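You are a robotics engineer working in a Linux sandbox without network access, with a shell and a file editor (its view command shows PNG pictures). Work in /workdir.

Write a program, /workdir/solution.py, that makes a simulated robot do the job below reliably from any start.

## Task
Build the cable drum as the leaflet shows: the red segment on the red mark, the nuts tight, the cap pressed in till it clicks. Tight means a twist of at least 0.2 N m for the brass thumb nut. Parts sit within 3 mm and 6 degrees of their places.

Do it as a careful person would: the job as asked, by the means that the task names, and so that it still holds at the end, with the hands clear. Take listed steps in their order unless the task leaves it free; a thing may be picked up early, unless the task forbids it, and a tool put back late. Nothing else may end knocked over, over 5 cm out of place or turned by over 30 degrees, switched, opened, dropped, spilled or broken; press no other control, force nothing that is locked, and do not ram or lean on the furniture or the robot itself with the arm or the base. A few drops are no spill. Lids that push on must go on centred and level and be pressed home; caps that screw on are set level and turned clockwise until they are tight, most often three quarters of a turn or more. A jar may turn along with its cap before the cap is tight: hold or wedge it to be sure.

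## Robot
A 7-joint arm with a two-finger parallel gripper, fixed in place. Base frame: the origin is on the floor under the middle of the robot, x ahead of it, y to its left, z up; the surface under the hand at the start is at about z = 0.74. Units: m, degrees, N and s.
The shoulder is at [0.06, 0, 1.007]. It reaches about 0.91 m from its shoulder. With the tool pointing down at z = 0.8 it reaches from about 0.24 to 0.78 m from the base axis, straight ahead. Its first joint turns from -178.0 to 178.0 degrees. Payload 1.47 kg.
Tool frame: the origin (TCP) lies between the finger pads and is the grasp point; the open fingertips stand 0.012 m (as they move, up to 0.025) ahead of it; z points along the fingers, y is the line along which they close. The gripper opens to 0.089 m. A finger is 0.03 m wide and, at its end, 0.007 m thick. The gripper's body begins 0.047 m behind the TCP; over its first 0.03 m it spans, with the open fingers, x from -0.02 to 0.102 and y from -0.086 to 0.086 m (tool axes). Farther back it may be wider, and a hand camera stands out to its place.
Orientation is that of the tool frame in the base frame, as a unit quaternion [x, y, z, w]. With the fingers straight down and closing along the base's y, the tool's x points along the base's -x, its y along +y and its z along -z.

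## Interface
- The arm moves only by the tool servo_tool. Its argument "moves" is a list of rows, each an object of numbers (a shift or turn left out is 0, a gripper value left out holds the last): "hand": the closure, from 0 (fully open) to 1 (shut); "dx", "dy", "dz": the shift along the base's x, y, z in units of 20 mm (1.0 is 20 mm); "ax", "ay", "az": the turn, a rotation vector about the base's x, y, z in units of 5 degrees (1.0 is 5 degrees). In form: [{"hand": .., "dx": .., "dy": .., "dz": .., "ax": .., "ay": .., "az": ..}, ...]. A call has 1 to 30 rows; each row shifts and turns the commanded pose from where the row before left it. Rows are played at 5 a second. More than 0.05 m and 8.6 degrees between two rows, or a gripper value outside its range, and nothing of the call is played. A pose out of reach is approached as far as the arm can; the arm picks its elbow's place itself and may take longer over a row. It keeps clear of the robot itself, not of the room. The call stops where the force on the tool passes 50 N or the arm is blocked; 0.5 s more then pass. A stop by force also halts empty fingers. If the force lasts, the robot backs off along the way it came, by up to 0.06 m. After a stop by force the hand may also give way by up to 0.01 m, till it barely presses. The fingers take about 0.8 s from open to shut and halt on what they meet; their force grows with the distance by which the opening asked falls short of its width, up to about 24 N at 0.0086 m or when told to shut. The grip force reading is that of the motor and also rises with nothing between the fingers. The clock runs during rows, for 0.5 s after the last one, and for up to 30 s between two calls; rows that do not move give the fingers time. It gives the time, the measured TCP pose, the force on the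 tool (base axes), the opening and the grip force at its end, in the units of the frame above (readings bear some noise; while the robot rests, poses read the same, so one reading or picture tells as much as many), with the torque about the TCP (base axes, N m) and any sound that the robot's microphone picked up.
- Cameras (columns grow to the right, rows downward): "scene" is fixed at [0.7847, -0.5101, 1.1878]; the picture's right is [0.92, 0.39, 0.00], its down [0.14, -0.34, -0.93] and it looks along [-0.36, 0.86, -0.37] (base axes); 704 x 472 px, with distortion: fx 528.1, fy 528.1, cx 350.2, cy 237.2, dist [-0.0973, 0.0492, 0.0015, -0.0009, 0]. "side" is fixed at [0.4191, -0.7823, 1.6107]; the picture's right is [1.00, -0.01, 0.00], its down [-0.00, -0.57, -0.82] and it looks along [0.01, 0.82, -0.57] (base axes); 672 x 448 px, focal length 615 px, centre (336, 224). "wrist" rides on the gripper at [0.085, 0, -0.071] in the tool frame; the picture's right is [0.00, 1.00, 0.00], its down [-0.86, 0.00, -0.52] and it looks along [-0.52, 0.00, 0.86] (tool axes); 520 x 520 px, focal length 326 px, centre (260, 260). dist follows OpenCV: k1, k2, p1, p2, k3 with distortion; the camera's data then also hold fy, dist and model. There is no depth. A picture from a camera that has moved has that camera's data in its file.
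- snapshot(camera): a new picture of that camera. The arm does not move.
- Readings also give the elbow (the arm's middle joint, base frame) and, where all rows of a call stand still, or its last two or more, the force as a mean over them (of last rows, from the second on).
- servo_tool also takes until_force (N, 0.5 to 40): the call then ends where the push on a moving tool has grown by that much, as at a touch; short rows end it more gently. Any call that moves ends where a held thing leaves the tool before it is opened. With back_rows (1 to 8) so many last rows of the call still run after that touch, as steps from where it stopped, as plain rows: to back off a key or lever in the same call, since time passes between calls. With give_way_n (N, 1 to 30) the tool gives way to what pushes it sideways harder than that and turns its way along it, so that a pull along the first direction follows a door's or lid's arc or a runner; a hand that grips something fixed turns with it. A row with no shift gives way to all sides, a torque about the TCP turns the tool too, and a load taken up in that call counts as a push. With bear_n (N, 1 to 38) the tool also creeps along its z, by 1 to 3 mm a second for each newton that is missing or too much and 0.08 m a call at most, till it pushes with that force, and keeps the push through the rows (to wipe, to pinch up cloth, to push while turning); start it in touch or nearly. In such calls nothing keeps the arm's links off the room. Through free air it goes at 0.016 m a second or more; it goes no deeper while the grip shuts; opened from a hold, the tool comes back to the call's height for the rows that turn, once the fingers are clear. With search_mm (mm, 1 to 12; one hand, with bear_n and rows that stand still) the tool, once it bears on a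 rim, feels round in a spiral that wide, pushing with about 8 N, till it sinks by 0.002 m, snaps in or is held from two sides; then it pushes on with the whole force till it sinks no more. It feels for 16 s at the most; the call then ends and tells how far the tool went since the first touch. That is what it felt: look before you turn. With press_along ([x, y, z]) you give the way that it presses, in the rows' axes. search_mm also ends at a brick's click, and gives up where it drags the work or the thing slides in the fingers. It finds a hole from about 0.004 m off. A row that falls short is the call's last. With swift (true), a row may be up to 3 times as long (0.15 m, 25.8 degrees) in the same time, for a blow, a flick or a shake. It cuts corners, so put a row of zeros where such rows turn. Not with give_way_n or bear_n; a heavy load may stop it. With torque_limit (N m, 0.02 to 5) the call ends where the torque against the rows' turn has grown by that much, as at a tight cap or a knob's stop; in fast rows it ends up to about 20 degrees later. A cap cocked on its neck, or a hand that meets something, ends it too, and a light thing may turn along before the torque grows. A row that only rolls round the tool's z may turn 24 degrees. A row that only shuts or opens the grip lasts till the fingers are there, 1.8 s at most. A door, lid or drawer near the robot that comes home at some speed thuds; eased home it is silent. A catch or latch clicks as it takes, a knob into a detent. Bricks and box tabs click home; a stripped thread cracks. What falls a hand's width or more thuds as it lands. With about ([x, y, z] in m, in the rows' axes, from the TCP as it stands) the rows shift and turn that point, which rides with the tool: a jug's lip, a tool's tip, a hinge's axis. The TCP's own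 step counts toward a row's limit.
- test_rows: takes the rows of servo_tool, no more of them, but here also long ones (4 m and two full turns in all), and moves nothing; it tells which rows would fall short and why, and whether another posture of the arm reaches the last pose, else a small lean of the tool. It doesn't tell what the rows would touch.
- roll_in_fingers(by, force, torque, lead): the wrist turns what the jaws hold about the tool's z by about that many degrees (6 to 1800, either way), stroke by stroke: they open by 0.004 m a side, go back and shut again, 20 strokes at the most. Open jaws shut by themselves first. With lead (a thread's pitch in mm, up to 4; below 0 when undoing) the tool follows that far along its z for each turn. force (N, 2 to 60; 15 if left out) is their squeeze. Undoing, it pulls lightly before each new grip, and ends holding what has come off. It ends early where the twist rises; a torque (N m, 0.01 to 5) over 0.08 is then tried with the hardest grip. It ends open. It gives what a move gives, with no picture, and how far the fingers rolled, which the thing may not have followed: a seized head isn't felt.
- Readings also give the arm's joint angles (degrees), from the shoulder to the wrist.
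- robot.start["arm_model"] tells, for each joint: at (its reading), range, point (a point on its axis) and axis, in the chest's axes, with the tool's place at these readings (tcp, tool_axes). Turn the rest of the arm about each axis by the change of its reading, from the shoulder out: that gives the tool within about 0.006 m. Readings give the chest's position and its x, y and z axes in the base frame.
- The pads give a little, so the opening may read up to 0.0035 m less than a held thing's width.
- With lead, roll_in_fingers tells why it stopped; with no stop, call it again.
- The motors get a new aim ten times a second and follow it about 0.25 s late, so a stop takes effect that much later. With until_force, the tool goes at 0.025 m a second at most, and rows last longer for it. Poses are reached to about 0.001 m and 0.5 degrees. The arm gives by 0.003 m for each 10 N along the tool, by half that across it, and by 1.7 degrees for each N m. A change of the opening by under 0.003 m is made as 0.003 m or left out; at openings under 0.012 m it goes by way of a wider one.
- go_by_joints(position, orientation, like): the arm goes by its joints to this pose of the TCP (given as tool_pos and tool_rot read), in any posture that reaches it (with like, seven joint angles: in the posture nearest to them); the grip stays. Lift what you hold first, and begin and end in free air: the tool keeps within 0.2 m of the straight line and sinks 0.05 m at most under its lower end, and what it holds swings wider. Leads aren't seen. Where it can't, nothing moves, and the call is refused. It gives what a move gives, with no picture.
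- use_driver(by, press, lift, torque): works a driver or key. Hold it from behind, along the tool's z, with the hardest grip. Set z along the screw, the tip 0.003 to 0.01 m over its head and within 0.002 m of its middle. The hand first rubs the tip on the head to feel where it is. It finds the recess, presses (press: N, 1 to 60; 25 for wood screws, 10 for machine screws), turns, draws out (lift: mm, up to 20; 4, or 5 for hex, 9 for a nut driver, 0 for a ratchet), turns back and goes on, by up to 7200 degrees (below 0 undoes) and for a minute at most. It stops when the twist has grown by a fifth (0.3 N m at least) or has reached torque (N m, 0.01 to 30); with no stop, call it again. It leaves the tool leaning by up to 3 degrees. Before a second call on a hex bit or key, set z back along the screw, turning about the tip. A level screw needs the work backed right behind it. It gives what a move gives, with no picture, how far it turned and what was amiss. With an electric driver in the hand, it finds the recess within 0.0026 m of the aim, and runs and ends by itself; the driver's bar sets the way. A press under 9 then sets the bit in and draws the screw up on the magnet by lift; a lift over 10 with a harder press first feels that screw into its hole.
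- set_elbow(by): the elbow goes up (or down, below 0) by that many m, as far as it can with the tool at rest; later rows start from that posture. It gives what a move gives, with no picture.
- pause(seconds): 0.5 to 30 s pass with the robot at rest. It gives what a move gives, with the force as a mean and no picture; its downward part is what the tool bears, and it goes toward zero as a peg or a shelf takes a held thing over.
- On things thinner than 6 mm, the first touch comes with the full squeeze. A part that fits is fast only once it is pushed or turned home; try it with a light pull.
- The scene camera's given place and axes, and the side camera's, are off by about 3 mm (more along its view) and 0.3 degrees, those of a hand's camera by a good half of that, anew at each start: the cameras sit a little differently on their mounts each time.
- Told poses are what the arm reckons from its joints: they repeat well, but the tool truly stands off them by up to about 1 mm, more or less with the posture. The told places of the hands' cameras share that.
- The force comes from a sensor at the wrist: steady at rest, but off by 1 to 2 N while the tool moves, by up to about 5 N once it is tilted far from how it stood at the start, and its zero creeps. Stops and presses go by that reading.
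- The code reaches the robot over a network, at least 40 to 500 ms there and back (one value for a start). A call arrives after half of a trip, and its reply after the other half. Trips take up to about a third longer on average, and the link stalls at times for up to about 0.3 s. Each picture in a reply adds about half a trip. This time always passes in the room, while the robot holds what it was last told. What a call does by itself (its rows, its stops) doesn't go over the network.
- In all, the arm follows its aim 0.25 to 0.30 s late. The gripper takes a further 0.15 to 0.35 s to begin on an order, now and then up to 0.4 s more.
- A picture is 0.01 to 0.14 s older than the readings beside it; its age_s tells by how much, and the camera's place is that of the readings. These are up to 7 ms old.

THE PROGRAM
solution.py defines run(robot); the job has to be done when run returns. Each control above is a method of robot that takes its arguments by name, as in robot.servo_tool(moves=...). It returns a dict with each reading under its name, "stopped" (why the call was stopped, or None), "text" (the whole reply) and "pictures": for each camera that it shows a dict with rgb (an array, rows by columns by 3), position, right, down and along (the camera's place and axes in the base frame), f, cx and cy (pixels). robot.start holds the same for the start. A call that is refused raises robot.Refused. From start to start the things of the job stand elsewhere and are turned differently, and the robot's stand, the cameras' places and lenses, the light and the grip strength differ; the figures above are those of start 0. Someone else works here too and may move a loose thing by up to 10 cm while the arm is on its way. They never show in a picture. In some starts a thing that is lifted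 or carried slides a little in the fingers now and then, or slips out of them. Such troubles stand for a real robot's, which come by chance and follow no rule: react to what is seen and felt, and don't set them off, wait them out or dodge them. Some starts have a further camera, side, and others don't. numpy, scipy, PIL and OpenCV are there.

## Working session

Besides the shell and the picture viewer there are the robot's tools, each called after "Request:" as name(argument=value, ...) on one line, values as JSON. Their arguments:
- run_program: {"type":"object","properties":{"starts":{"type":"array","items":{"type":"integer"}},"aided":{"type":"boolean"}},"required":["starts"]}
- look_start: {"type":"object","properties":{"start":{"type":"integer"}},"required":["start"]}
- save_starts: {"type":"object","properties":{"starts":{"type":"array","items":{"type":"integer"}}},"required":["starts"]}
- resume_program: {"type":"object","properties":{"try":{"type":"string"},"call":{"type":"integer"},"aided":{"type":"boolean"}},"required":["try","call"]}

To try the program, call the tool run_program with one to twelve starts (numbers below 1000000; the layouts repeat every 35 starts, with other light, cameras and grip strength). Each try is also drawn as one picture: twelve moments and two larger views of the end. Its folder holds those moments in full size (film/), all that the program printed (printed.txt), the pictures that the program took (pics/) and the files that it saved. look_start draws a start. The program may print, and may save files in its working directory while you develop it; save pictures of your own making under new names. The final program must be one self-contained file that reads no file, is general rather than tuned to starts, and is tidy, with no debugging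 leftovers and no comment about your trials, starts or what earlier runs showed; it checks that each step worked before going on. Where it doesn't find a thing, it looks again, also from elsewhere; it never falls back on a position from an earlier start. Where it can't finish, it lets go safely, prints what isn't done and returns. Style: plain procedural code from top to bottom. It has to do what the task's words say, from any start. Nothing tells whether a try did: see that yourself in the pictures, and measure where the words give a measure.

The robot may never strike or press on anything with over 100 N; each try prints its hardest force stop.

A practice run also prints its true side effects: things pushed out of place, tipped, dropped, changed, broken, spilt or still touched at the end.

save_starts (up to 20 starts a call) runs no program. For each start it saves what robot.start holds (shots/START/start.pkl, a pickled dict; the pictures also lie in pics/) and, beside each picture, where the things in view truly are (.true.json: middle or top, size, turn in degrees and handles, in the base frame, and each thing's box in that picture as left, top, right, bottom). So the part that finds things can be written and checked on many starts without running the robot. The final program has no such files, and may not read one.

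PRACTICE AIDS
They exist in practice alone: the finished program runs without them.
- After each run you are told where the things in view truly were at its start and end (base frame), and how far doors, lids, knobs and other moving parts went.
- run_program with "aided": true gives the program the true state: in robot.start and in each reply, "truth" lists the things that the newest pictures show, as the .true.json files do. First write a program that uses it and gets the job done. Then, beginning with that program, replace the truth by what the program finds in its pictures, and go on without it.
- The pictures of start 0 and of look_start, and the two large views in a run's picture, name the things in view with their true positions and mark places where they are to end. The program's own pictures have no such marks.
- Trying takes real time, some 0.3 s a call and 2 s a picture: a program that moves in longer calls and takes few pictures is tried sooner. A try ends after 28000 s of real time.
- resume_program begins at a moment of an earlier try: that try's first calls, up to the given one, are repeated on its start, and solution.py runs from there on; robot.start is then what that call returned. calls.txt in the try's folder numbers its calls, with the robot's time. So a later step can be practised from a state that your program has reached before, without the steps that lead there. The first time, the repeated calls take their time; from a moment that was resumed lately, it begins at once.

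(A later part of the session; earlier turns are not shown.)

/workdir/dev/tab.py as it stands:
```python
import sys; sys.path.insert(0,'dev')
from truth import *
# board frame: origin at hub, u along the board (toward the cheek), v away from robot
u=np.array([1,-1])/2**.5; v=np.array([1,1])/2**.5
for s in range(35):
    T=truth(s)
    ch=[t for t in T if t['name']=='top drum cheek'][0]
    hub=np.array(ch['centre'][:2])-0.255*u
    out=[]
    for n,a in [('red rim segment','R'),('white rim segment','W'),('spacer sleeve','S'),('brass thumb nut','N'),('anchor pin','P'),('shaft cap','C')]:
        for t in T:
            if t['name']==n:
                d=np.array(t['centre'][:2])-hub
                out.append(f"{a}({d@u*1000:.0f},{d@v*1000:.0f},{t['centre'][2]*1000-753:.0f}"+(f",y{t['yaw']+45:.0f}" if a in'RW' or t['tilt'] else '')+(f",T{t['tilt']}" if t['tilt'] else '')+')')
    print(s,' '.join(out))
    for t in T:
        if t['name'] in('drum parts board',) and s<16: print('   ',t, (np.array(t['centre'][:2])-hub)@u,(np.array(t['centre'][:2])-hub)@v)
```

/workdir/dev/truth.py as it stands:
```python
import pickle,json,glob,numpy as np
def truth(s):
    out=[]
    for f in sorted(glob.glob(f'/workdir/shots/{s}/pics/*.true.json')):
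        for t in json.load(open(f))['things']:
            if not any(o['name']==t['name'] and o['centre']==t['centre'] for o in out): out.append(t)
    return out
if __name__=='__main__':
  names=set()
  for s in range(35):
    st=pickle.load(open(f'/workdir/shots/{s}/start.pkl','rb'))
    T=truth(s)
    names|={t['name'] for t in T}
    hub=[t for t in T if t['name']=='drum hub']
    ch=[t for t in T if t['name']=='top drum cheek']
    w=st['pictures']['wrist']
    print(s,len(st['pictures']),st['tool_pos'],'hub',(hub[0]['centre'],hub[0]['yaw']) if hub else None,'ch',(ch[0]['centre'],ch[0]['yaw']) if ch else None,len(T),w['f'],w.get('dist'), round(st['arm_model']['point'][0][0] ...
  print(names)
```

```bash
cd /workdir && cat src/80_job.py; cat dev/lib.py dev/v.py dev/r.py dev/sub.py dev/resume.py dev/build.sh
```

```text
# ---------------------------------------------------------------- building

SEATS = ([("red", pose(polar(RIM_RADIUS, RED_SLOT, RIM_TOP - 0.012), about(Z, RED_SLOT - 90)))]
         + [("white", pose(polar(RIM_RADIUS, slot, RIM_TOP - 0.012), about(Z, slot - 90))) for slot in WHITE_SLOTS]
         + [("sleeve", pose(stud + Z * (RIM_TOP - 0.012))) for stud in STUDS] + [("cheek", pose(Z * CHEEK_TOP))]
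         + [("nut", pose(stud + Z * (CHEEK_TOP + 0.008))) for stud in STUDS]
         + [("pin", pose(ANCHOR + Z * (CHEEK_TOP + 0.0075))), ("cap", pose(Z * (TUBE_TOP + 0.005)))])
ENTRY = {"red": 0.024, "white": 0.024, "sleeve": 0.046, "cheek": 0.0305, "nut": 0.017, "pin": 0.026, "cap": 0.01}
STAYS_PROUD = {"sleeve": 0.028, "nut": 0.011, "pin": 0.008, "cap": 0.004}
PITCH, THREAD_LENGTH, NUT_TORQUE, NUT_OPENING = 1.25, 0.007, 0.3, 0.036


def seen_kit(job, view):
    """The kit's pose as this view shows it, which takes out the arm's own error at this posture."""
    covers = [solid for part in job["parts"] if part["built"] for solid in placed(MODELS[part["kind"]]["solids"], part["pose"])]
    if job["held"]:
        covers += placed(MODELS[job["held"]["kind"]]["solids"], view["tool"] @ job["grip"])
    return fit([view], HUB, job["kit"], covers, (4, 3, 2), (0.0003, 0.0003, 0.00005, 1e-4, 1e-4, 0.001))


def lower_in(job, seat, target, view):
    """Lowers the held part onto its pins, stud or hole, trying anew when it lands on a rim; tells whether it went in."""
    allowed = max(0.003, STAYS_PROUD.get(job["held"]["kind"], 0) - (target - seat)[2, 3])
    for attempt in range(7):
        goal = tool_for(job, seen_kit(job, view) @ inverse(job["kit"]) @ target)
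        top = tool_pose(job)[2, 3] - goal[2, 3]
        glide(job, shifted(goal, Z * top), 0.004, 0)
        follow(job, [shifted(goal, Z * height) for height in np.linspace(top, -0.002, int(top / 0.0025) + 3)], 1, until_force=7)
        log("  lowered", mm(difference(tool_pose(job), goal)), job["reading"]["wrist_force"])  #D
        if has_dropped(job):
            break
        if tool_pose(job)[2, 3] - goal[2, 3] < allowed:
            return True
        glide(job, shifted(goal, Z * top), 0.006)
        view = take_view(job)
        if has_dropped(job) or not measure_grip(job, view, slid=attempt == 3):
            break
    return False


def is_seated(job, part, seat):
    """Looks whether the part just let go sits in its seat."""
    view, kind, blockers = take_view(job), part["kind"], obstacles(job, part)
    frame = fit([view], MODELS[kind], seat, blockers, (4, 3, 2), (0.001, 0.001, 0.0003, 0.005, 0.005, 0.01))
    score = edge_quality([view], MODELS[kind], frame, blockers)
    log("  seated", view["n"], round(score, 2), mm(difference(frame, seat)), off(kind, seat))  #D
    return score > 0.3 and norm((frame - seat)[:3, 3]) < 0.002


def seat_goals(kind, seat):
    """The seat, and places part of the way down from which a sleeve, or a segment held leaning, drops home."""
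    if kind in SEGMENTS:
        pivot = pose((0, -0.004, -0.012))
        return [(seat, 0)] + [(seat @ shifted(pivot, Z * 0.007) @ pose(rotation=about(X, lean)) @ inverse(pivot), 1 + lean ** 2 / 12) for lean in (0, 2, 4, 6)]
    return [(shifted(seat, Z * height), height * 50) for height in ((0, 0.012, 0.024) if kind == "sleeve" else (0,))]


def upright_at(job, fingertips, opening):
    """The tool pose that points straight down, turned as it is now, with the fingertips at a point."""
    axes = tool_pose(job)[:3, :3]
    return pose(fingertips + Z * fingertip(opening), swing(axes[:, 2], -Z) @ axes)


def tighten(job, seat):
    """Runs a nut down its stud until the wrist feels it tight, then turns on till the fingers slip; tells whether it is tight."""
    rolled = 0
    for _ in range(7):
        reply = command(job, "roll_in_fingers", by=1800, force=20, torque=NUT_TORQUE, lead=PITCH)
        rolled += abs(reply.get("fingers rolled") or 0)
        set_hand(job, NUT_OPENING)
        glide(job, upright_at(job, seat[:3, 3] + Z * (0.0015 + max(THREAD_LENGTH - rolled / 360 * PITCH * MM, 0)), 0.0254), 0.004)
        slipped_at = re.search(r"about ([\d.]+) N m", reply["stopped"] or "")
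        if "torque asked" in (reply["stopped"] or "") or (slipped_at and float(slipped_at[1]) > 0.22):
            stroke = [{"az": 1.5}] * 4 + [{}, {"hand": 1}] + [{"az": -1}] * 6
            command(job, "servo_tool", moves=stroke)
            log("  finished", job["reading"]["torque"], job["reading"]["grasp_force"], off("nut", seat))  #D
            return True
    return False


def press_cap(job, seat):
    """Presses the cap with the shut fingertips, harder each time, until it clicks; tells whether it did."""
    set_hand(job, 0)
    top = upright_at(job, seat[:3, 3] + Z * 0.005, 0)
    for options in ({"bear_n": 25}, {"bear_n": 38, "give_way_n": 4}, {"bear_n": 38}):
        glide(job, shifted(top, Z * 0.008), 0.008)
        glide(job, top, 0.003, until_force=4)
        command(job, "servo_tool", moves=[{}] * 15, **options)
        if job["clicked"]:
            break
    else:
        glide(job, shifted(top, -Z * 0.01), 0.002, 0, until_force=8)
    glide(job, shifted(top, Z * 0.04), 0.008)
    set_hand(job, 0.05)
    return job["clicked"]


def build_in(job, seat):
    """Carries the held part to its seat and puts it home; tells whether that worked."""
    part, kind = job["held"], job["held"]["kind"]
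    job["clicked"] = False
    target, view = carry(job, seat_goals(kind, seat), seat[2, 3] + ENTRY[kind] + 0.005)
    if target is None or not lower_in(job, seat, target, view):
        return False
    width, home = job["reading"]["opening"], True
    if kind == "nut":
        home = tighten(job, seat)
    let_go(job, width)
    if kind == "cap":
        home = press_cap(job, seat)
    if home and is_seated(job, part, seat):
        part["pose"], part["built"] = seat, True
    return part["built"]


def fitting_holds(kind):
    """The holds with which a part can be built in."""
    upright = [hold for hold in HOLDS[kind] if abs(hold["tool"][2, 1]) < 0.1]
    return [hold for hold in upright if hold["tilt"] == 0] if kind in ("nut", "cap") else upright


def next_part(job, kind):
    """The loose part of a kind to try next: first one that lies on the drum, else the least tried; None if none is found."""
    for last_look in (False, False, True):
        loose = [part for part in job["parts"] if part["kind"] == kind and not part["built"]]
        if loose or last_look:
            return min(loose, key=lambda part: part["tries"] - 3 * (norm((part["pose"] - job["kit"])[:2, 3]) < 0.105), default=None)
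        take_stock(job)


def do_step(job, kind, seat):
    """Builds in one part of a kind; tells whether that worked."""
    for _ in range(12):
        part = next_part(job, kind)
        if part is None:
            break
        part["tries"] += 1
        if not inspect(job, part):
            continue
        plan = plan_move(job, part, seat_goals(kind, seat), fitting_holds(kind))
        log(" plan", plan and (round(float(plan["cost"]), 2), [round(float(v), 3) for k, v in plan["hold"].items() if k != "tool"], where(job, plan["target"] @ plan["hold"]["tool"])))  #D
        if plan and take(job, part, plan) and build_in(job, seat):
            return True
        if not plan and move_aside(job, part):
            part["tries"] -= 0.7
        elif not plan and not job["held"] and not part["sure"]:
            doubt(job, part)
        empty_hand(job)
    return False


def measure_kit(job, far_views):
    """Guesses the kit's pose from far views and measures it from close by; tells whether the hub was there."""
    job["kit"], job["mount"] = guess_kit(far_views), np.eye(4)
    job["leaflet"] = job["kit"] @ LEAFLET_PLACE
    job["parts"] = [{"kind": "cheek", "pose": job["kit"] @ CHEEK_REST, "built": False, "tries": 0}]
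    hub, (right, back, _) = apply(job["kit"], Z * 0.04), job["kit"][:3, :3].T
    views = look(job, hub, 0.27, Z, back)
    if not views:
        return False
    job["kit"] = fit(views, LAYOUT, job["kit"], [], (20, 14, 8, 5, 3), (0.01, 0.01, 0.001, 1e-4, 1e-4, 0.1))
    for away, wish, heading in ((0.2, right + 1.5 * Z, right), (0.17, back + 3 * Z, back), (0.2, 1.5 * Z - right, -right)):
        views += look(job, hub, away, wish, heading)
    score = calibrate(job, views)
    log("kit", round(score, 2), job["kit"][:3, 3] * 1e3, mm(difference(job["mount"], np.eye(4))))  #D
    job["parts"][0]["pose"], job["leaflet"] = job["kit"] @ CHEEK_REST, find_leaflet(job, far_views + views)
    log("leaflet", where(job, job["leaflet"]))  #D
    measure_wood(job, views)
    return score > 0.5


def locate_kit(job):
    """Finds the kit, with further views from the hand's first place if need be; tells whether it was found."""
    views, first_place = [make_view(job, picture) for picture in job["robot"].start["pictures"].values()], tool_pose(job)
    for heading in (0, 60, 120):
        if measure_kit(job, views):
            return True
        if travel(job, pose(first_place[:3, 3], tool_rotation(heading, 40))):
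            views.append(take_view(job))
    return measure_kit(job, views)


def build(job):
    """Goes through the leaflet's steps; gives the kinds of the parts that are not built in."""
    for index, (kind, seat) in enumerate(SEATS):
        if index < sum(part["built"] for part in job["parts"]): continue  #D
        log("STEP", kind, round(time.process_time()))  #D
        if not do_step(job, kind, job["kit"] @ seat):
            return [kind for kind, _ in SEATS[index:]]
    return []


def run(robot):
    LOG["file"] = open("log.txt", "w")  #D
    start = robot.start
    job = {"robot": robot, "reading": start, "arm": arm_sizes(start), "parts": [], "held": None, "mount": np.eye(4),
           "decoys": [], "rounds": 0, "clicked": False}
    job["camera_on_tool"] = inverse(tool_pose(job)) @ camera_pose(start["pictures"]["wrist"])
    if not locate_kit(job):
        print("Not done: the drum's hub was not found, so nothing is built.")
        return
    take_stock(job)
    left = build(job)
    glide(job, raised(job, tool_pose(job), 0.2))
    print("Not done, still to be built in: " + ", ".join(NAMES[kind] for kind in left) + "." if left else "The drum is built.")
import glob,sys,os,pickle,time
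sys.path.insert(0,'/workdir/dev')
for _f in sorted(glob.glob('/workdir/src/*.py')): exec(compile(open(_f).read(),_f,'exec'))
import data as DATA
np.set_printoptions(precision=3,suppress=True,linewidth=200)
B45=about(Z,-45)
KIND={'red rim segment':'red','white rim segment':'white','spacer sleeve':'sleeve','brass thumb nut':'nut','anchor pin':'pin','shaft cap':'cap','top drum cheek':'cheek'}
def things(t): return t['things'] if isinstance(t,dict) else t
def offline(s):
    "job and views from collected data"
    D=DATA.load(s); st=pickle.load(open(f'/workdir/shots/{s}/start.pkl','rb'))
    job=dict(robot=None,reading=st,arm=arm_sizes(st),parts=[],held=None,mount=np.eye(4))
    job['camera_on_tool']=inverse(tool_pose(job))@camera_pose(st['pictures']['wrist'])
    from truth import truth
    ch=[t for t in truth(s) if t['name']=='top drum cheek'][0]
    job['kit']=pose(np.r_[ch['centre'][:2],.7533]-B45@[.255,0,0],B45)
    V=[]; job['leaflet']=job['kit']@LEAFLET_PLACE
    for d in D:
        job['reading']=d['reading']; v=make_view(job,d['pic']); v['tag']=d['tag']; v['truth']=things(d['truth']); V.append(v)
    return job,V,st
def draw(view,items,margin=25,size=300,blockers=[]):
    "crop around the models, edges drawn"
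    P=[project(view,seen_edges(view,sh,fr,blockers)[0]) for sh,fr in items]
    c=project(view,np.array([fr[:3,3] for _,fr in items])); A=np.vstack(P+[c]); mid=(A.min(0)+A.max(0))/2; half=(A.max(0)-A.min(0)).max()/2+margin; k=size/(2*half)
    M=np.array([[k,0,size/2-k*mid[0]],[0,k,size/2-k*mid[1]]]); im=cv2.warpAffine(view['image'][...,::-1].astype(np.uint8),M,(size,size),flags=cv2.INTER_CUBIC)
    for p in np.vstack(P): 
        q=np.round(M@[*p,1]).astype(int)
        if (q>0).all() and (q<size-1).all(): im[q[1]-(size>250):q[1]+1,q[0]-(size>250):q[0]+1]=(0,255,0)
    return im
def sheet(ims,cols,name='a'):
    ims=list(ims)
    while len(ims)%cols: ims.append(ims[0]*0)
    cv2.imwrite(f'/workdir/view/{name}.png',np.vstack([np.hstack(ims[k:k+cols]) for k in range(0,len(ims),cols)]))
def saved(run):
    "views of a try: list of (job,view,truth); index n-1"
    out=[]; f=open(glob.glob(f'/workdir/runs/{run}')[0]+'/views.pkl','rb')
    while True:
        try: out.append(pickle.load(f))
        except EOFError: return out
def revive(entry):
    p,job,truth=entry; job.setdefault('leaflet',job['kit']@LEAFLET_PLACE); job.setdefault('rounds',0); job.setdefault('clicked',False); LOG['truth']=truth; p=dict(p); p['rgb']=cv2.imdecode(p['rgb'],1); v=make_view(job,p); v['truth']=truth and things(truth); return job,v
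#!/usr/bin/env python3
# v.py run n n n ... [-s size] [-c cols] [-z]: saved wrist views with the believed parts drawn (-z: zoom on the TCP)
exec(open('/workdir/dev/lib.py').read())
A=sys.argv[2:]; size=380; cols=4; zoom='-z' in A; raw='-r' in A; A=[a for a in A if a not in('-z','-r')]
if '-s' in A: i=A.index('-s'); size=int(A[i+1]); del A[i:i+2]
if '-c' in A: i=A.index('-c'); cols=int(A[i+1]); del A[i:i+2]
ims=[]; run=sys.argv[1]; S=saved(run)
for a in A:
    if '_' in a: S=saved(a); continue
    job,v=revive(S[int(a)-1]); k=size/(260 if zoom else 520); o=np.array([130,190]) if zoom else np.zeros(2)
    im=cv2.warpAffine(v['image'][...,::-1].astype(np.uint8),np.c_[np.eye(2)*k,-o*k+(k-1)/2],(size,size),flags=cv2.INTER_CUBIC)
    for p in [] if raw else job['parts']:
        fr=v['tool']@job['grip'] if p is job['held'] else p['pose']
        for q in ((project(v,seen_edges(v,MODELS[p['kind']],fr,obstacles(job,p))[0])-o+.5)*k-.5).round().astype(int):
            if (q>=0).all() and (q<size).all(): im[q[1],q[0]]=(255,0,255) if p is job['held'] else (0,255,0)
    cv2.putText(im,a,(3,16),0,.6,(0,255,255),2); ims.append(im)
sheet(ims,min(cols,len(ims)))
#!/usr/bin/env python3
# r.py NNN [start ...]: the notable lines of the logs of a run
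import sys,glob,re,os
for d in sorted(glob.glob(f'/workdir/runs/{sys.argv[1]}_start*'),key=lambda d:int(d.split('start')[-1])):
    s=d.split('start')[-1]
    if sys.argv[2:] and s not in sys.argv[2:]: continue
    L=open(d+'/log.txt').read().split('\n'); pr=open(d+'/printed.txt').read().strip() if os.path.exists(d+'/printed.txt') else ''
    print('==',s,pr[-300:] if 'Traceback' in pr else pr[:90],'t',L[-2].split()[0]); step=''; k=0; seen=set(); out=[]
    for l in L:
        w=l.split()
        if len(w)<2: continue
        if w[1]=='STEP': k+=1; step=f'{k}:{w[2]}'; seen=set(); continue
        if w[1] in('seed',): continue
        again=w[1] in seen and w[1] in('inspect','lowered'); seen.add(w[1])
        if (again or 'TRUTH' in l or w[1] in('gone','DROPPED','slid','travel','carry','blocked','aside') or 'plan None' in l or (w[1]=='found' and k) or ('thud' in l or 'crack' in l)
            or (w[1]=='call' and 'stopped' in l and 'touch' not in l and 'torque asked' not in l) or ('roll_in' in l and 'touch' in l)):
            out.append(step+' '+re.sub(r'np.float64|\s+',' ',l)[:190])
    n=int(os.environ.get('N',14)); print('\n'.join(out[:n]+([f'... {len(out)-n} more'] if len(out)>n else [])))
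def sub(f,a,b):
    f='/workdir/src/'+f; s=open(f).read(); assert s.count(a)==1,(f,s.count(a),a); open(f,'w').write(s.replace(a,b))
def between(f,a,b,new):
    f='/workdir/src/'+f; s=open(f).read(); i=s.index(a); j=s.index(b,i) if b else len(s); open(f,'w').write(s[:i]+new+s[j:])
#!/usr/bin/env python3
# resume.py RUN n [body.py]: builds solution.py that goes on from saved view n of RUN (prints the call to resume from); body.py defines body(job)
exec(open('/workdir/dev/lib.py').read())
import base64,zlib
run,n=sys.argv[1],int(sys.argv[2]); state=saved(run)[n-1][1]
calls=[l.split()[0] for l in open(f'/workdir/runs/{run}/calls.txt') if 'snapshot' in l]
calls=calls[-len(saved(run)):]
blob=base64.b64encode(zlib.compress(pickle.dumps(state))).decode()
body=open(sys.argv[3]).read() if len(sys.argv)>3 else 'def body(job):\n    empty_hand(job)\n    build(job)\n'
open('/workdir/dev/x_resume.py','w').write(f'''
{body}
def run(robot):
    import base64,zlib
    LOG["file"]=open("log.txt","w")
    job=pickle.loads(zlib.decompress(base64.b64decode("{blob}"))); job["robot"]=robot
    body(job)
''')
os.system('/workdir/dev/build.sh dev/x_resume.py'); print('resume',run,'call',calls[n-1])
#!/bin/bash
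# build.sh [extra.py]: concatenates src/*.py (and an experiment whose run() overrides) into solution.py
cd /workdir; cat src/*.py $@ > solution.py; python3 -m py_compile solution.py
```

```bash
cd /workdir && grep -v " seed " runs/016_start3/log.txt | awk '/STEP pin/{f=1} f' | cut -c1-220 | head -70; python3 dev/tab.py | cut -c1-400 | head -40
```

```text
1463 STEP pin 137
1473  inspect pin [129, 130] 0.59 [403.8 -180.7 -4.1] tilt 90 yaw -120 moved [-2.1 -14.8 -21.0] 
1473  plan None
1473  aside plan (np.float64(0.1), {'width': 0.018, 'tilt': -90, 'aside': 0, 'cost': np.float64(0.0)}, '[156.0 -59.0 9.0] tilt 90 yaw 5')
1484  last look 131 0.69 [0.1 -0.9 -0.0 | 0.0 0.0 0.1] 
1489  gripped 0.0176 [0.1 0.2 0.7 | -0.2 -0.4 0.2] [0.0, 1.0, -0.1]
1495   grip 132 0.5 [-0.3 0.0 0.0 | 0.0 0.0 0.0] 
1513  inspect pin [133, 134] 0.61 [156.0 -58.4 8.9] tilt 90 yaw -105 moved [0.7 0.6 -0.4] 
1513  plan None
1513  aside plan (np.float64(0.02), {'width': 0.018, 'tilt': -90, 'aside': 0, 'cost': np.float64(0.0)}, '[156.0 -59.0 9.0] tilt 90 yaw 5')
1522  last look 135 0.69 [-0.1 -0.2 -0.0 | 0.0 0.0 -0.1] 
1527  gripped 0.0176 [-0.5 -0.2 -0.5 | 0.0 0.0 0.4] [0.0, 0.9, 0.0]
1530   grip 136 0.52 [-0.3 -0.1 0.0 | 0.0 0.1 -0.0] 
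1548  inspect pin [137, 138] 0.61 [156.5 -59.0 9.0] tilt 90 yaw -104 moved [0.1 -0.2 0.2] 
1548  plan None
1548  aside plan (np.float64(0.02), {'width': 0.018, 'tilt': -90, 'aside': 0, 'cost': np.float64(0.0)}, '[156.0 -59.0 9.0] tilt 90 yaw 5')
1558  last look 139 0.68 [-0.3 -0.1 -0.0 | 0.0 0.0 -0.2] 
1563  gripped 0.0176 [0.2 0.5 -0.3 | -0.2 0.1 -0.1] [0.1, 1.0, -0.2]
1566   grip 140 0.53 [-0.3 0.2 0.0 | 0.0 0.1 0.0] 
1584  inspect pin [141, 142] 0.62 [156.7 -59.2 8.8] tilt 90 yaw -105 moved [0.6 -0.2 -0.3] 
1584  plan None
1584  aside plan (np.float64(0.02), {'width': 0.018, 'tilt': -90, 'aside': 0, 'cost': np.float64(0.0)}, '[156.0 -59.0 9.0] tilt 90 yaw 5')
1593  last look 143 0.68 [-0.1 0.1 -0.0 | 0.0 0.0 -0.0] 
1599  gripped 0.0176 [0.7 0.4 -0.5 | 0.3 0.3 -0.5] [-0.1, 0.9, -0.4]
1602   grip 144 0.54 [-0.5 -0.1 -0.0 | -0.0 0.1 0.0] 
1620  inspect pin [145, 146] 0.6 [157.2 -58.7 8.9] tilt 90 yaw -104 moved [0.5 -0.5 -0.5] 
1620  plan None
1620  aside plan (np.float64(0.02), {'width': 0.018, 'tilt': -90, 'aside': 0, 'cost': np.float64(0.0)}, '[156.0 -59.0 9.0] tilt 90 yaw 5')
1629  last look 147 0.68 [-0.1 0.1 -0.0 | 0.0 0.0 -0.1] 
1634  gripped 0.0176 [-0.5 0.3 -0.4 | 0.1 -0.3 -0.4] [0.0, 1.2, -0.3]
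1636       call 519   F [-0.2, 1.3, -0.4] {'stopped': 'row 1: the held thing left the tool'}
1636    travel failed True [-0.8 0.5 -19.6 | -0.0 -0.0 -1.0] [5.7, 14.5, 14.6, 126.1, -5.6, 40.3, 82.8] [ 20.  16.   0. 127.   0.  37.  80.]
1636   carry failed False
1636  DROPPED [157.4 -58.8 65.1] tilt 180 yaw -14
1648   found pin 0.69 [149.4 -55.7 7.6] tilt 180 yaw 45 
1660  inspect pin [150, 151] 0.63 [150.4 -56.5 7.6] tilt 180 yaw 45 moved [0.1 -1.2 0.1] 
1660  plan None
1660  aside plan None
1674  inspect pin [152, 153] 0.62 [150.0 -56.5 7.6] tilt 180 yaw 45 moved [-0.2 0.3 -0.0] 
1674  plan None
1674  aside plan None
1688  inspect pin [154, 155] 0.61 [150.1 -56.5 7.6] tilt 180 yaw 45 moved [0.1 -0.1 -0.0] 
1688  plan None
1688  aside plan None
1702  inspect pin [156, 157] 0.64 [150.2 -56.4 7.6] tilt 180 yaw 45 moved [0.1 0.1 0.0] 
1702  plan None
1702  aside plan None
1716  inspect pin [158, 159] 0.64 [149.7 -56.4 7.6] tilt 180 yaw 45 moved [-0.4 0.3 0.0] 
1716  plan None
1716  aside plan None
1730  inspect pin [160, 161] 0.63 [150.0 -56.4 7.6] tilt 180 yaw 45 moved [0.2 -0.3 -0.0] 
1730  plan None
1730  aside plan None
1744  inspect pin [162, 163] 0.59 [149.3 -56.2 7.6] tilt 180 yaw 45 moved [-0.3 0.7 -0.0] 
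1744  plan None
1744  aside plan None
0 R(-190,-25,12,y2) W(-276,-45,12,y-91) W(-190,54,12,y-2) W(-388,52,10,y145,T18) W(-190,-105,12,y1) W(-347,-104,12,y-91) S(-295,-164,13) S(-219,-152,13) S(-294,37,13) N(-39,-147,8) N(85,-134,8) N(195,-159,8) P(336,-139,23) C(261,-140,10)
1 R(-190,-25,12,y2) W(-348,-37,12,y180) W(-190,55,12,y-2) W(-371,111,11,y-76,T17) W(-190,-105,12,y1) W(-359,-110,12,y-132) S(-278,-21,13) S(49,-160,13) S(-149,-181,-5,y-1,T90) N(-67,-190,-1,y181,T90) N(125,-137,8) N(185,-138,8) P(335,-138,23) C(260,-139,10)
2 R(-190,-25,12,y2) W(-369,16,12,y27) W(-190,55,12,y-2) W(-373,117,10,y128,T16) W(-191,-105,12,y1) W(-283,-114,12,y63) S(-396,-162,-5,y91,T90) S(-170,-163,13) S(4,-138,13) N(53,-163,8) N(138,-145,8) N(208,-190,-1,y8,T90) P(335,-138,23) C(278,-150,10)
3 R(-190,-25,12,y2) W(-333,-5,12,y183) W(-190,54,12,y-2) W(-356,69,12,y-135) W(-190,-106,12,y1) W(-368,-93,12,y59) S(-234,-192,-5,y3,T90) S(-48,-139,13) S(-2,-187,-5,y178,T90) N(65,-139,8) N(145,-132,8) N(185,-138,8) P(350,-152,22,y-38,T6) C(287,-144,10)
4 R(-190,-25,12,y2) W(-306,-154,12,y0) W(-206,25,12,y3) W(-359,112,11,y92,T15) W(-190,-105,12,y1) W(-395,-54,9,y128,T17) S(-100,-139,13) S(-62,-161,13) S(-140,-161,13) N(65,-138,8) N(125,-139,8) N(4,-139,8) P(235,-144,21) C(286,-137,10)
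5 R(-190,-25,12,y2) W(-318,-25,12,y-3) W(-190,54,12,y-2) W(-393,68,9,y-46,T18) W(-190,-105,12,y1) W(-345,-122,12,y75) S(-297,129,-5,y182,T90) S(-99,-163,13) S(-239,-190,-5,y178,T91) N(-29,-144,8) N(125,-163,8) N(185,-138,8) P(238,-107,10,y-101,T91) C(260,-141,10)
6 R(-190,-25,12,y2) W(-318,-25,12,y-3) W(-190,54,12,y-2) W(-346,91,12,y92) W(-190,-105,12,y1) W(-361,-105,12,y154) S(-258,-150,13) S(-120,-175,-1) S(-186,-163,13) N(70,-151,8) N(125,-139,8) N(-58,-131,8) P(335,-138,23) C(268,-143,10)
7 R(-190,-25,12,y2) W(-359,-165,12,y194) W(-190,54,12,y-2) W(-321,108,12,y101,T17) W(-190,-105,12,y1) W(-318,-106,12,y-1) S(-328,-11,13) S(-405,-92,-5,y90,T90) S(4,-138,13) N(65,-139,8) N(-41,-181,-1,y179,T90) N(176,-148,8) P(335,-138,23) C(260,-141,10)
8 R(-190,-25,12,y2) W(-318,-25,12,y-3) W(-190,55,12,y-2) W(-309,66,12,y41) W(-190,-105,12,y1) W(-413,-115,2,y-105,T90) S(-278,-71,13) S(-7,-180,-5,y178,T90) S(-138,-154,13) N(77,-126,8) N(121,-163,8) N(210,-156,8) P(335,-138,23) C(260,-139,10)
9 R(-190,-25,12,y2) W(-306,-4,12,y22) W(-190,55,12,y-2) W(-319,91,12,y-75) W(-190,-105,12,y1) W(-320,-187,-1,y182) S(-193,-174,-1) S(-287,-67,13) S(-86,-190,-5,y-1,T90) N(65,-138,8) N(125,-137,8) N(185,-138,8) P(314,-136,21) C(231,-146,10)
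10 R(-190,-25,12,y2) W(-349,-156,12,y-6) W(-190,54,12,y-2) W(-371,123,5,y0,T27) W(-190,-105,12,y1) W(-322,-83,12,y-2) S(-286,37,13) S(-132,-162,13) S(-13,-175,-1) N(45,-131,8) N(124,-138,8) N(204,-150,8) P(335,-138,23) C(259,-140,10)
11 R(-190,-25,12,y2) W(-318,-25,12,y-3) W(-190,54,12,y-2) W(-366,54,12,y20) W(-190,-105,12,y1) W(-369,-146,12,y-110) S(-277,118,-5,y183,T90) S(-48,-137,13) S(-316,-88,13) N(-131,-174,-1,y52,T66) N(126,-138,8) N(67,-157,8) P(335,-138,23) C(273,-140,10)
12 R(-190,-25,12,y2) W(-318,-25,12,y-3) W(-190,54,12,y-2) W(-306,112,11,y-119,T17) W(-190,-105,12,y1) W(-361,-156,12,y130) S(-294,-132,13) S(-48,-139,13) S(-53,-187,-5,y180,T90) N(65,-138,8) N(-7,-149,8) N(185,-138,8) P(222,-132,21) C(261,-140,10)
13 R(-190,-25,12,y2) W(-352,-3,12,y12) W(-189,55,12,y-2) W(-302,116,10,y-88,T15) W(-190,-105,12,y1) W(-392,-101,10,y16,T15) S(-343,-180,-5,y-6,T90) S(-174,-188,-5,y0,T90) S(-220,16,13) N(65,-138,8) N(114,-141,8) N(185,-138,8) P(335,-138,23) C(261,-140,10)
    {'name': 'drum parts board', 'centre': [0.592, 0.33, 0.76], 'size': [0.76, 0.27, 0.04], 'yaw': -45.0, 'tilt': 0, 'foot_top_z': [0.74, 0.78], 'box': [276, 181, 553, 450]} 0.0004415587728428616 -0.029698484809835057
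14 R(-190,-25,12,y2) W(-346,20,12,y180) W(-190,54,12,y-2) W(-344,93,12,y172) W(-190,-105,12,y1) W(-369,-110,12,y-20) S(-269,-151,13) S(-48,-138,13) S(-70,-190,-5,y181,T91) N(-153,-179,-1,y1,T90) N(-8,-181,-1,y1,T90) N(152,-156,8) P(335,-138,23) C(260,-139,10)
15 R(-190,-25,12,y2) W(-355,-3,12,y190) W(-190,54,12,y-2) W(-335,98,12,y108) W(-190,-105,12,y1) W(-275,-107,12,y-88) S(-170,-151,13) S(-90,-180,-5,y180,T90) S(-223,-190,-5,y1,T90) N(58,-153,8) N(125,-139,8) N(185,-138,8) P(335,-138,23) C(260,-141,10)
    {'name': 'drum parts board', 'centre': [0.521, 0.401, 0.76], 'size': [0.76, 0.27, 0.04], 'yaw': -45.0, 'tilt': 0, 'foot_top_z': [0.74, 0.78], 'box': [279, 256, 663, 447]} -0.0002655480083436481 -0.030405591591021488
16 R(-204,-26,12,y-109) W(-309,-11,12,y187) W(-190,54,12,y-2) W(-384,95,12,y197,T17) W(-190,-105,12,y1) W(-393,-103,10,y183,T14) S(-275,-158,13) S(-48,-139,13) S(-194,-145,13) N(56,-182,-1,y180,T90) N(122,-161,8) N(185,-138,8) P(335,-138,23) C(260,-141,10)
17 R(-210,-26,12,y17) W(-405,-34,-1,y81) W(-189,55,12,y-2) W(-352,127,-1,y6) W(-190,-105,12,y1) W(-227,-157,12,y190) S(-371,-125,13) S(-70,-186,-5,y3,T90) S(4,-138,13) N(65,-138,8) N(126,-197,-5,y-106,T180) N(185,-138,8) P(273,-137,21) C(227,-136,10)
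18 R(-190,-25,12,y2) W(-393,-0,10,y6,T14) W(-190,55,12,y-2) W(-316,139,2,y188,T90) W(-190,-105,12,y1) W(-369,-67,12,y178) S(-224,-149,13) S(-283,-151,13) S(-80,-191,-5,y2,T91) N(57,-174,-1,y10,T66) N(-165,-160,8) N(-30,-146,8) P(335,-138,23) C(215,-131,10)
19 R(-190,-26,12,y2) W(-364,-18,12,y-12) W(-190,54,12,y-2) W(-391,103,9,y-43,T17) W(-190,-105,12,y1) W(-350,-196,2,y26,T90) S(-275,-67,13) S(-264,99,13) S(-105,-173,-1) N(67,-177,-2,y-35,T55) N(126,-138,8) N(196,-132,8) P(336,-139,23) C(261,-140,10)
20 R(-190,-25,12,y2) W(-332,-27,12,y-35) W(-189,55,12,y-2) W(-396,114,5,y84,T28) W(-190,-105,12,y1) W(-324,-146,12,y46) S(-161,-174,-1) S(9,-174,-1) S(4,-138,13) N(50,-174,-1,y-123,T66) N(126,-138,8) N(175,-135,8) P(358,-139,21) C(261,-140,10)
21 R(-190,-25,12,y2) W(-317,-25,12,y-3) W(-189,55,12,y-2) W(-333,59,12,y-109) W(-190,-105,12,y1) W(-388,-122,10,y25,T17) S(-224,-64,13) S(-48,-137,13) S(20,-158,13) N(90,-148,8) N(151,-179,0,y-13,T90) N(210,-132,8) P(335,-138,23) C(261,-140,10)
22 R(-190,-26,12,y2) W(-318,-25,12,y-3) W(-190,54,12,y-2) W(-398,-156,5,y91,T28) W(-190,-106,12,y1) W(-231,-189,-1,y175) S(-312,-182,-5,y-5,T90) S(-325,-133,13) S(4,-138,13) N(65,-139,8) N(125,-139,8) N(202,-129,8) P(362,-129,21) C(260,-141,10)
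23 R(-190,-25,12,y2) W(-280,-158,12,y171) W(-190,55,12,y-2) W(-376,14,12,y194) W(-204,-94,12,y179) W(-374,-129,12,y-85) S(-205,-161,13) S(-108,-159,13) S(-262,26,13) N(46,-178,-1,y-2,T90) N(125,-137,8) N(179,-173,-1,y3,T71) P(361,-132,21) C(247,-132,10)
24 R(-190,-25,12,y2) W(-275,-155,12,y103) W(-190,55,12,y-2) W(-367,66,12,y44) W(-190,-105,12,y1) W(-361,-186,-1,y180) S(-217,-187,-5,y0,T90) S(-48,-137,13) S(-13,-161,13) N(65,-138,8) N(125,-137,8) N(197,-154,8) P(335,-138,23) C(260,-139,10)
25 R(-190,-25,12,y2) W(-393,40,8,y62,T19) W(-189,55,12,y-2) W(-282,54,12,y-70) W(-190,-105,12,y1) W(-309,-126,12,y146) S(-406,-180,-5,y-31,T90) S(-136,-190,-5,y180,T90) S(169,-175,-1) N(-58,-160,8) N(114,-129,8) N(185,-138,8) P(351,-126,23,y140,T4) C(261,-140,10)
26 R(-190,-26,12,y2) W(-303,2,12,y-97) W(-190,54,12,y-2) W(-375,118,8,y145,T19) W(-190,-106,12,y1) W(-367,-107,12,y-43) S(-100,-139,13) S(-48,-139,13) S(192,-132,13) N(2,-126,8) N(82,-178,-1,y1,T90) N(211,-177,-2,y-9,T57) P(336,-139,23) C(288,-146,10)
27 R(-190,-25,12,y2) W(-353,-13,12,y203) W(-190,54,12,y-2) W(-389,64,10,y187,T15) W(-190,-105,12,y1) W(-328,-86,12,y166) S(-100,-139,13) S(-21,-183,-5,y1,T90) S(-241,-188,-5,y-1,T90) N(65,-138,8) N(15,-150,8) N(194,-154,8) P(283,-156,21,y-6,T180) C(255,-139,10)
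28 R(-190,-25,12,y2) W(-341,-16,12,y195) W(-190,54,12,y-2) W(-359,65,12,y204) W(-204,-104,12,y-68) W(-373,-140,12,y-55) S(-53,-197,-5,y3,T90) S(-120,-187,-5,y179,T90) S(109,-174,-1) N(65,-138,8) N(126,-138,8) N(167,-153,8) P(319,-134,23,y182,T5) C(261,-140,10)
29 R(-190,-25,12,y2) W(-318,-25,12,y-3) W(-190,54,12,y-2) W(-286,122,5,y0,T28) W(-190,-105,12,y1) W(-318,-105,12,y-1) S(-195,-153,13) S(-348,-66,13) S(-70,-187,-5,y180,T90) N(9,-153,8) N(141,-153,8) N(197,-156,8) P(335,-138,23) C(295,-132,10)
30 R(-190,-25,12,y2) W(-369,-107,12,y-84) W(-190,54,12,y-2) W(-340,101,12,y-42) W(-190,-105,12,y1) W(-275,-194,2,y-8,T90) S(-287,-117,13) S(-171,-156,13) S(4,-138,13) N(65,-138,8) N(143,-144,8) N(185,-138,8) P(456,-110,-4,y95,T91) C(261,-140,10)
31 R(-190,-25,12,y2) W(-288,-164,12,y180) W(-190,54,12,y-2) W(-330,-1,12,y-116) W(-190,-105,12,y1) W(-318,-105,12,y-1) S(-56,-190,-5,y180,T90) S(-137,-154,13) S(-38,-190,-5,y0,T90) N(65,-138,8) N(128,-163,8) N(374,-136,8) P(335,-138,23) C(261,-140,10)
32 R(-190,-25,12,y2) W(-306,49,12,y101) W(-190,54,12,y-2) W(-376,74,12,y-77) W(-190,-105,12,y1) W(-335,-109,12,y56) S(-99,-182,-5,y-1,T90) S(-147,-190,-5,y2,T90) S(-8,-157,13) N(65,-138,8) N(125,-139,8) N(185,-138,8) P(309,-130,21) C(261,-140,10)
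33 R(-190,-25,12,y2) W(-367,-18,12,y196) W(-190,55,12,y-2) W(-352,94,12,y73) W(-190,-105,12,y1) W(-310,-128,12,y56) S(-208,-149,13) S(-80,-161,13) S(4,-138,13) N(196,-131,8) N(65,-141,8) N(-126,-176,-2,y9,T25) P(335,-138,23) C(260,-139,10)
34 R(-190,-25,12,y2) W(-318,9,12,y148) W(-206,44,12,y19) W(-342,100,12,y-12) W(-190,-105,12,y1) W(-313,-129,12,y-2) S(-400,-83,-5,y93,T90) S(71,-174,-1) S(15,-190,-5,y1,T90) N(-193,-160,8) N(-90,-177,-1,y-62,T55) N(182,-176,-2,y-31,T55) P(336,-139,23) C(261,-140,10)
```

```bash
cd /workdir && grep -v "call " runs/016_start13/log.txt | head -60 | cut -c1-150; grep -c . runs/016_start13/log.txt
```

```text
21 kit 0.75 [613.39 351.4  752.29] [-0.8 -1.9 0.4 | 0.1 -0.3 0.2]
21 leaflet [-38.0 124.7 -13.0] tilt 0 yaw -0
64    seed red 0.85 [-192.0 -29.0 0.0] [5, 8, 6] 0.65
64    seed white 0.9 [-393.0 -104.0 0.0] [7, 9, 8] 0.73
64    seed white 0.89 [-189.0 -107.0 0.0] [10, 11, 8] 0.72
64    seed white 0.85 [-303.0 115.0 0.0] [6, 5] 0.72
64    seed white 0.85 [-354.0 -8.0 0.0] [6, 8, 7] 0.76
64    seed white 0.84 [-189.0 52.0 0.0] [5, 8] 0.74
64   found white 0.76 [-350.9 -10.0 12.3] tilt 0 yaw -168 
64   found white 0.74 [-189.4 48.9 12.0] tilt 0 yaw 178 
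64   found white 0.73 [-391.1 -108.1 11.0] tilt 14 yaw -164 
64   found white 0.72 [-307.6 114.2 10.8] tilt 14 yaw 92 
64   found white 0.72 [-189.3 -111.2 14.0] tilt 1 yaw -179 
64   found red 0.65 [-189.6 -31.5 12.2] tilt 0 yaw -178 
64    seed cap 0.68 [264.0 -140.0 0.0] [14, 13, 15] 0.62
64   found cap 0.62 [261.2 -138.5 15.3] tilt 0 yaw 45 
64    seed nut 0.69 [114.0 -140.0 0.0] [13, 12, 14] 0.65
64    seed nut 0.63 [186.0 -137.0 0.0] [13, 14] 0.63
64    seed nut 0.6 [66.0 -137.0 0.0] [12, 13] 0.64
64    seed pin 0.68 [114.0 -140.0 0.0] [13, 12, 14] 0.28
64    seed pin 0.58 [336.0 -137.0 0.0] [15, 14] 0.67
64   found pin 0.67 [336.3 -136.1 35.5] tilt 0 yaw 45 
64   found nut 0.65 [113.9 -141.4 8.3] tilt 0 yaw 45 
64   found nut 0.64 [66.0 -137.7 8.1] tilt 0 yaw 45 
64   found nut 0.63 [185.9 -136.8 8.1] tilt 0 yaw 45 
64    seed sleeve 0.91 [-342.0 -176.0 0.0] [9, 10, 8] 0.5
64    seed sleeve 0.91 [-171.0 -185.0 0.0] [11, 10, 12] 0.45
64    seed sleeve 0.88 [-222.0 13.0 0.0] [5, 8, 6] 0.6
64    seed sleeve 0.71 [-228.0 115.0 0.0] [5, 6] 0.22
64    seed sleeve 0.69 [-201.0 115.0 0.0] [5, 6] 0.19
64    seed sleeve 0.65 [-252.0 115.0 0.0] [5, 6] 0.22
64    seed sleeve 0.63 [-93.0 -11.0 0.0] [5] 0.37
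64    seed sleeve 0.63 [-93.0 16.0 0.0] [5] 0.34
64    seed sleeve 0.6 [-177.0 115.0 0.0] [5] 0.18
64    seed sleeve 0.58 [-84.0 37.0 0.0] [5] 0.32
64   found sleeve 0.6 [-220.8 13.5 12.2] tilt 0 yaw 45 
64   found sleeve 0.5 [-342.6 -182.2 -5.0] tilt 90 yaw -5 
64   found sleeve 0.45 [-172.4 -188.9 -5.0] tilt 90 yaw 0 
64 STEP red 28
102  inspect red [16, 17] 0.68 [-190.1 -31.1 12.3] tilt 0 yaw -178 moved [-0.0 0.6 0.2] 
102  plan (0.0, [0.024, 0.0, 0.0, 0.0], '[-0.0 -82.2 67.0] tilt 180 yaw 0')
108  last look 18 0.78 [-0.1 0.1 0.0 | 0.0 0.0 -0.0] 
114  gripped 0.024 [0.1 0.5 -0.6 | 0.0 -0.0 0.0] [-0.4, 0.0, 0.0]
120   grip 19 0.79 [-0.1 0.3 -0.1 | -0.0 -0.1 0.2] 
125   lowered [-0.2 -0.1 -0.7 | 0.1 -0.0 -0.3] [-3.7, -2.2, 3.2]
129   seated 20 0.79 [0.3 -0.5 -0.1 | -0.0 -0.0 -0.5] 
129 STEP white 30
140  inspect white [21, 22] 0.75 [-350.7 -9.8 14.3] tilt 0 yaw -168 moved [0.3 -0.0 2.0] 
140  plan (4.84, [0.024, -15.0, 0.0, 1.438], '[-16.4 79.5 78.2] tilt 165 yaw -174')
146  last look 23 0.74 [0.7 -0.3 -0.0 | -0.0 -0.0 -0.1] 
152  gripped 0.024 [-0.8 0.9 0.1 | -0.0 0.2 -0.1] [-0.8, -0.4, 0.1]
162   grip 24 0.09 [-0.2 0.0 -0.0 | -0.0 0.1 -0.0] TRUTH [2.5 0.0 2.6] tilt 0 vs 2
162   slid 24 0.65 [2.0 0.5 2.0 | 0.4 0.2 0.9] 
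167   lowered [0.2 0.3 -1.4 | 0.3 0.4 -0.0] [0.2, 0.8, -0.8]
171   seated 25 0.72 [-0.4 0.3 0.0 | -0.0 -0.0 -0.1] 
171 STEP white 32
182  inspect white [26, 27] 0.77 [-189.8 48.9 14.0] tilt 1 yaw 178 moved [-0.3 0.2 2.0] 
182  plan (1.51, [0.024, 7.0, 0.0, 0.233], '[72.4 39.0 66.9] tilt 173 yaw 120')
188  last look 28 0.75 [-0.3 0.0 -0.0 | -0.0 -0.0 0.0] 
194  gripped 0.024 [-0.2 -0.0 0.1 | 0.0 0.1 0.3] [0.3, 0.2, -0.2]
161
```

```bash
cd /workdir && grep -v "call \| seed " runs/016_start13/log.txt | awk '/STEP sleeve/{f=1} f' | cut -c1-170 | head -70; grep -v "call \| seed " runs/016_start18/log.txt | grep -n "found\|gone\|STEP\|None" | cut -c1-150 | head -50
```

```text
378 STEP sleeve 44
393  inspect sleeve [52, 53] 0.61 [-221.1 13.8 12.2] tilt 0 yaw 45 moved [0.0 0.3 0.0] 
393  plan (0.18, [0.016, 10.0, 0.005, 0.15], '[-22.7 39.3 66.9] tilt 170 yaw 120')
401  last look 54 0.75 [-0.1 -0.5 -0.0 | 0.0 -0.0 0.0] 
407  gripped 0.0156 [0.7 0.5 0.0 | 0.1 0.0 0.3] [-0.3, 0.2, -0.3]
412   grip 55 0.55 [0.3 0.2 0.0 | 0.0 -0.1 0.0] 
419   lowered [0.5 0.3 -0.7 | 0.2 -0.2 -0.0] [-0.8, 0.3, 2.4]
423   seated 56 0.58 [0.4 0.3 -0.0 | -0.0 0.0 0.0] 
423 STEP sleeve 46
435  inspect sleeve [57, 58] 0.53 [-342.2 -182.5 -5.0] tilt 90 yaw 173 moved [0.2 -0.5 0.1] 
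435  plan (4.6, [0.016, -70.0, 0.01, 0.86], '[68.3 -14.3 89.0] tilt 110 yaw -45')
443  last look 59 0.43 [-0.4 -0.3 -0.0 | 0.0 -0.0 0.0] 
450  gripped 0.0156 [0.6 -0.2 -0.7 | -0.0 -0.4 -0.1] [-1.4, 0.8, 2.3]
453    travel failed True [422.3 -161.8 -11.9 | 47.1 96.0 -96.4] [46.2, 1.1, 25.6, 136.7, -24.3, 27.7, 53.9] [ 8. 43.  0. 91. 82. 70. 48.]
453   carry failed False
453  DROPPED [-343.3 -201.2 128.2] tilt 160 yaw 83
566   found sleeve 0.36 [-166.7 87.7 8.0] tilt 90 yaw -0 TRUTH [69.5 -127.6 39.4] tilt 0 vs 90
602  inspect sleeve [84, 85] 0.52 [-173.0 -189.3 -5.1] tilt 90 yaw 180 moved [-0.7 0.2 -0.1] 
602  plan (4.31, [0.016, -70.0, 0.01, 0.34], '[66.9 -12.9 88.3] tilt 110 yaw -45')
612  last look 86 0.44 [-0.4 -0.1 -0.0 | -0.0 0.0 0.0] 
619  gripped 0.0156 [0.4 -0.3 -0.3 | -0.1 0.2 0.2] [-1.0, 0.3, 0.1]
628   grip 87 0.53 [1.3 0.8 0.1 | -0.0 -0.0 0.0] 
632   lowered [1.1 -0.6 22.3 | 0.0 0.1 0.2] [-1.9, 0.8, 1.0]
633   grip 88 0.53 [0.0 -0.0 0.0 | -0.0 0.0 0.0] 
638   lowered [0.1 0.6 -2.1 | -0.3 -0.1 -0.1] [-1.9, 1.0, 0.0]
641   seated 89 0.0 [0.0 0.0 0.0 | 0.0 0.0 0.0] 
661  inspect sleeve [90, 91] 0.46 [-159.3 91.1 8.2] tilt 87 yaw -90 moved [7.6 -2.9 0.1] TRUTH [61.9 -124.7 39.3] tilt 0 vs 87
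661  plan None
661  aside plan (np.float64(6.55), {'width': 0.016, 'tilt': -70, 'aside': 0, 'cost': np.float64(1.3199999999999998)}, '[-324.0 -143.0 15.0] tilt 0 yaw -135')
669  last look 92 0.13 [1.1 1.0 0.0 | 0.0 0.0 0.1] TRUTH [61.9 -124.7 39.3] tilt 0 vs 87
3:57   found white 0.78 [-190.0 50.1 12.0] tilt 0 yaw 178 
4:57   found white 0.75 [-189.5 -109.8 12.2] tilt 0 yaw -179 
5:57   found white 0.73 [-392.4 -4.8 10.6] tilt 14 yaw -174 
6:57   found white 0.72 [-368.7 -62.7 13.6] tilt 0 yaw -2 
7:57   found red 0.67 [-189.8 -30.0 12.5] tilt 0 yaw -178 
8:57   found white 0.55 [-316.8 137.9 -1.4] tilt 90 yaw 8 
9:57   found cap 0.72 [214.8 -130.3 15.2] tilt 0 yaw 45 
10:57   found pin 0.76 [334.8 -137.5 35.5] tilt 0 yaw 45 
11:57   found nut 0.69 [-30.1 -146.8 8.7] tilt 0 yaw 45 
12:57   found nut 0.66 [56.6 -174.6 0.1] tilt 67 yaw 8 
13:57   found nut 0.6 [-164.4 -161.0 8.2] tilt 0 yaw 45 
14:57   found sleeve 0.61 [-282.6 -150.8 12.2] tilt 0 yaw 45 
15:57   found sleeve 0.61 [-223.6 -149.9 12.1] tilt 0 yaw 45 
16:57   found sleeve 0.53 [-164.2 84.7 11.6] tilt 74 yaw 180 TRUTH [-207.6 -123.5 1.9] tilt 0 vs 74
17:57 STEP red 26
19:91   gone sleeve -0.01 [-164.2 84.7 11.6] tilt 74 yaw 180 [17]
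20:91   found sleeve 0.6 [-236.1 64.1 9.5] tilt 87 yaw 156 TRUTH [-142.2 -159.7 4.0] tilt 0 vs 87
27:121 STEP white 30
35:167 STEP white 31
43:206 STEP white 33
51:246 STEP white 35
60:285 STEP white 37
62:294  plan None
63:294  aside plan None
64:294  aside plan None
66:302   gone sleeve 0.0 [-236.1 64.1 9.5] tilt 87 yaw 156 [43]
67:347   found sleeve 0.54 [-166.4 84.1 11.5] tilt 73 yaw 178 TRUTH [-205.7 -124.6 2.0] tilt 0 vs 73
68:347  plan None
69:347  aside plan None
70:347  aside plan None
72:368  plan None
73:368  aside plan None
74:368  aside plan None
76:375  plan None
77:375  aside plan None
78:375  aside plan None
80:382  plan None
81:382  aside plan None
82:382  aside plan None
84:389  plan None
85:389  aside plan None
86:389  aside plan None
88:396  plan None
89:396  aside plan None
90:396  aside plan None
92:403  plan None
93:403  aside plan None
94:403  aside plan None
96:410  plan None
97:410  aside plan None
```

```bash
cd /workdir && python3 dev/v.py 016_start13 5 90 58 016_start18 5 17 40 -s 400 -c 3
```

```text
(no output)
```

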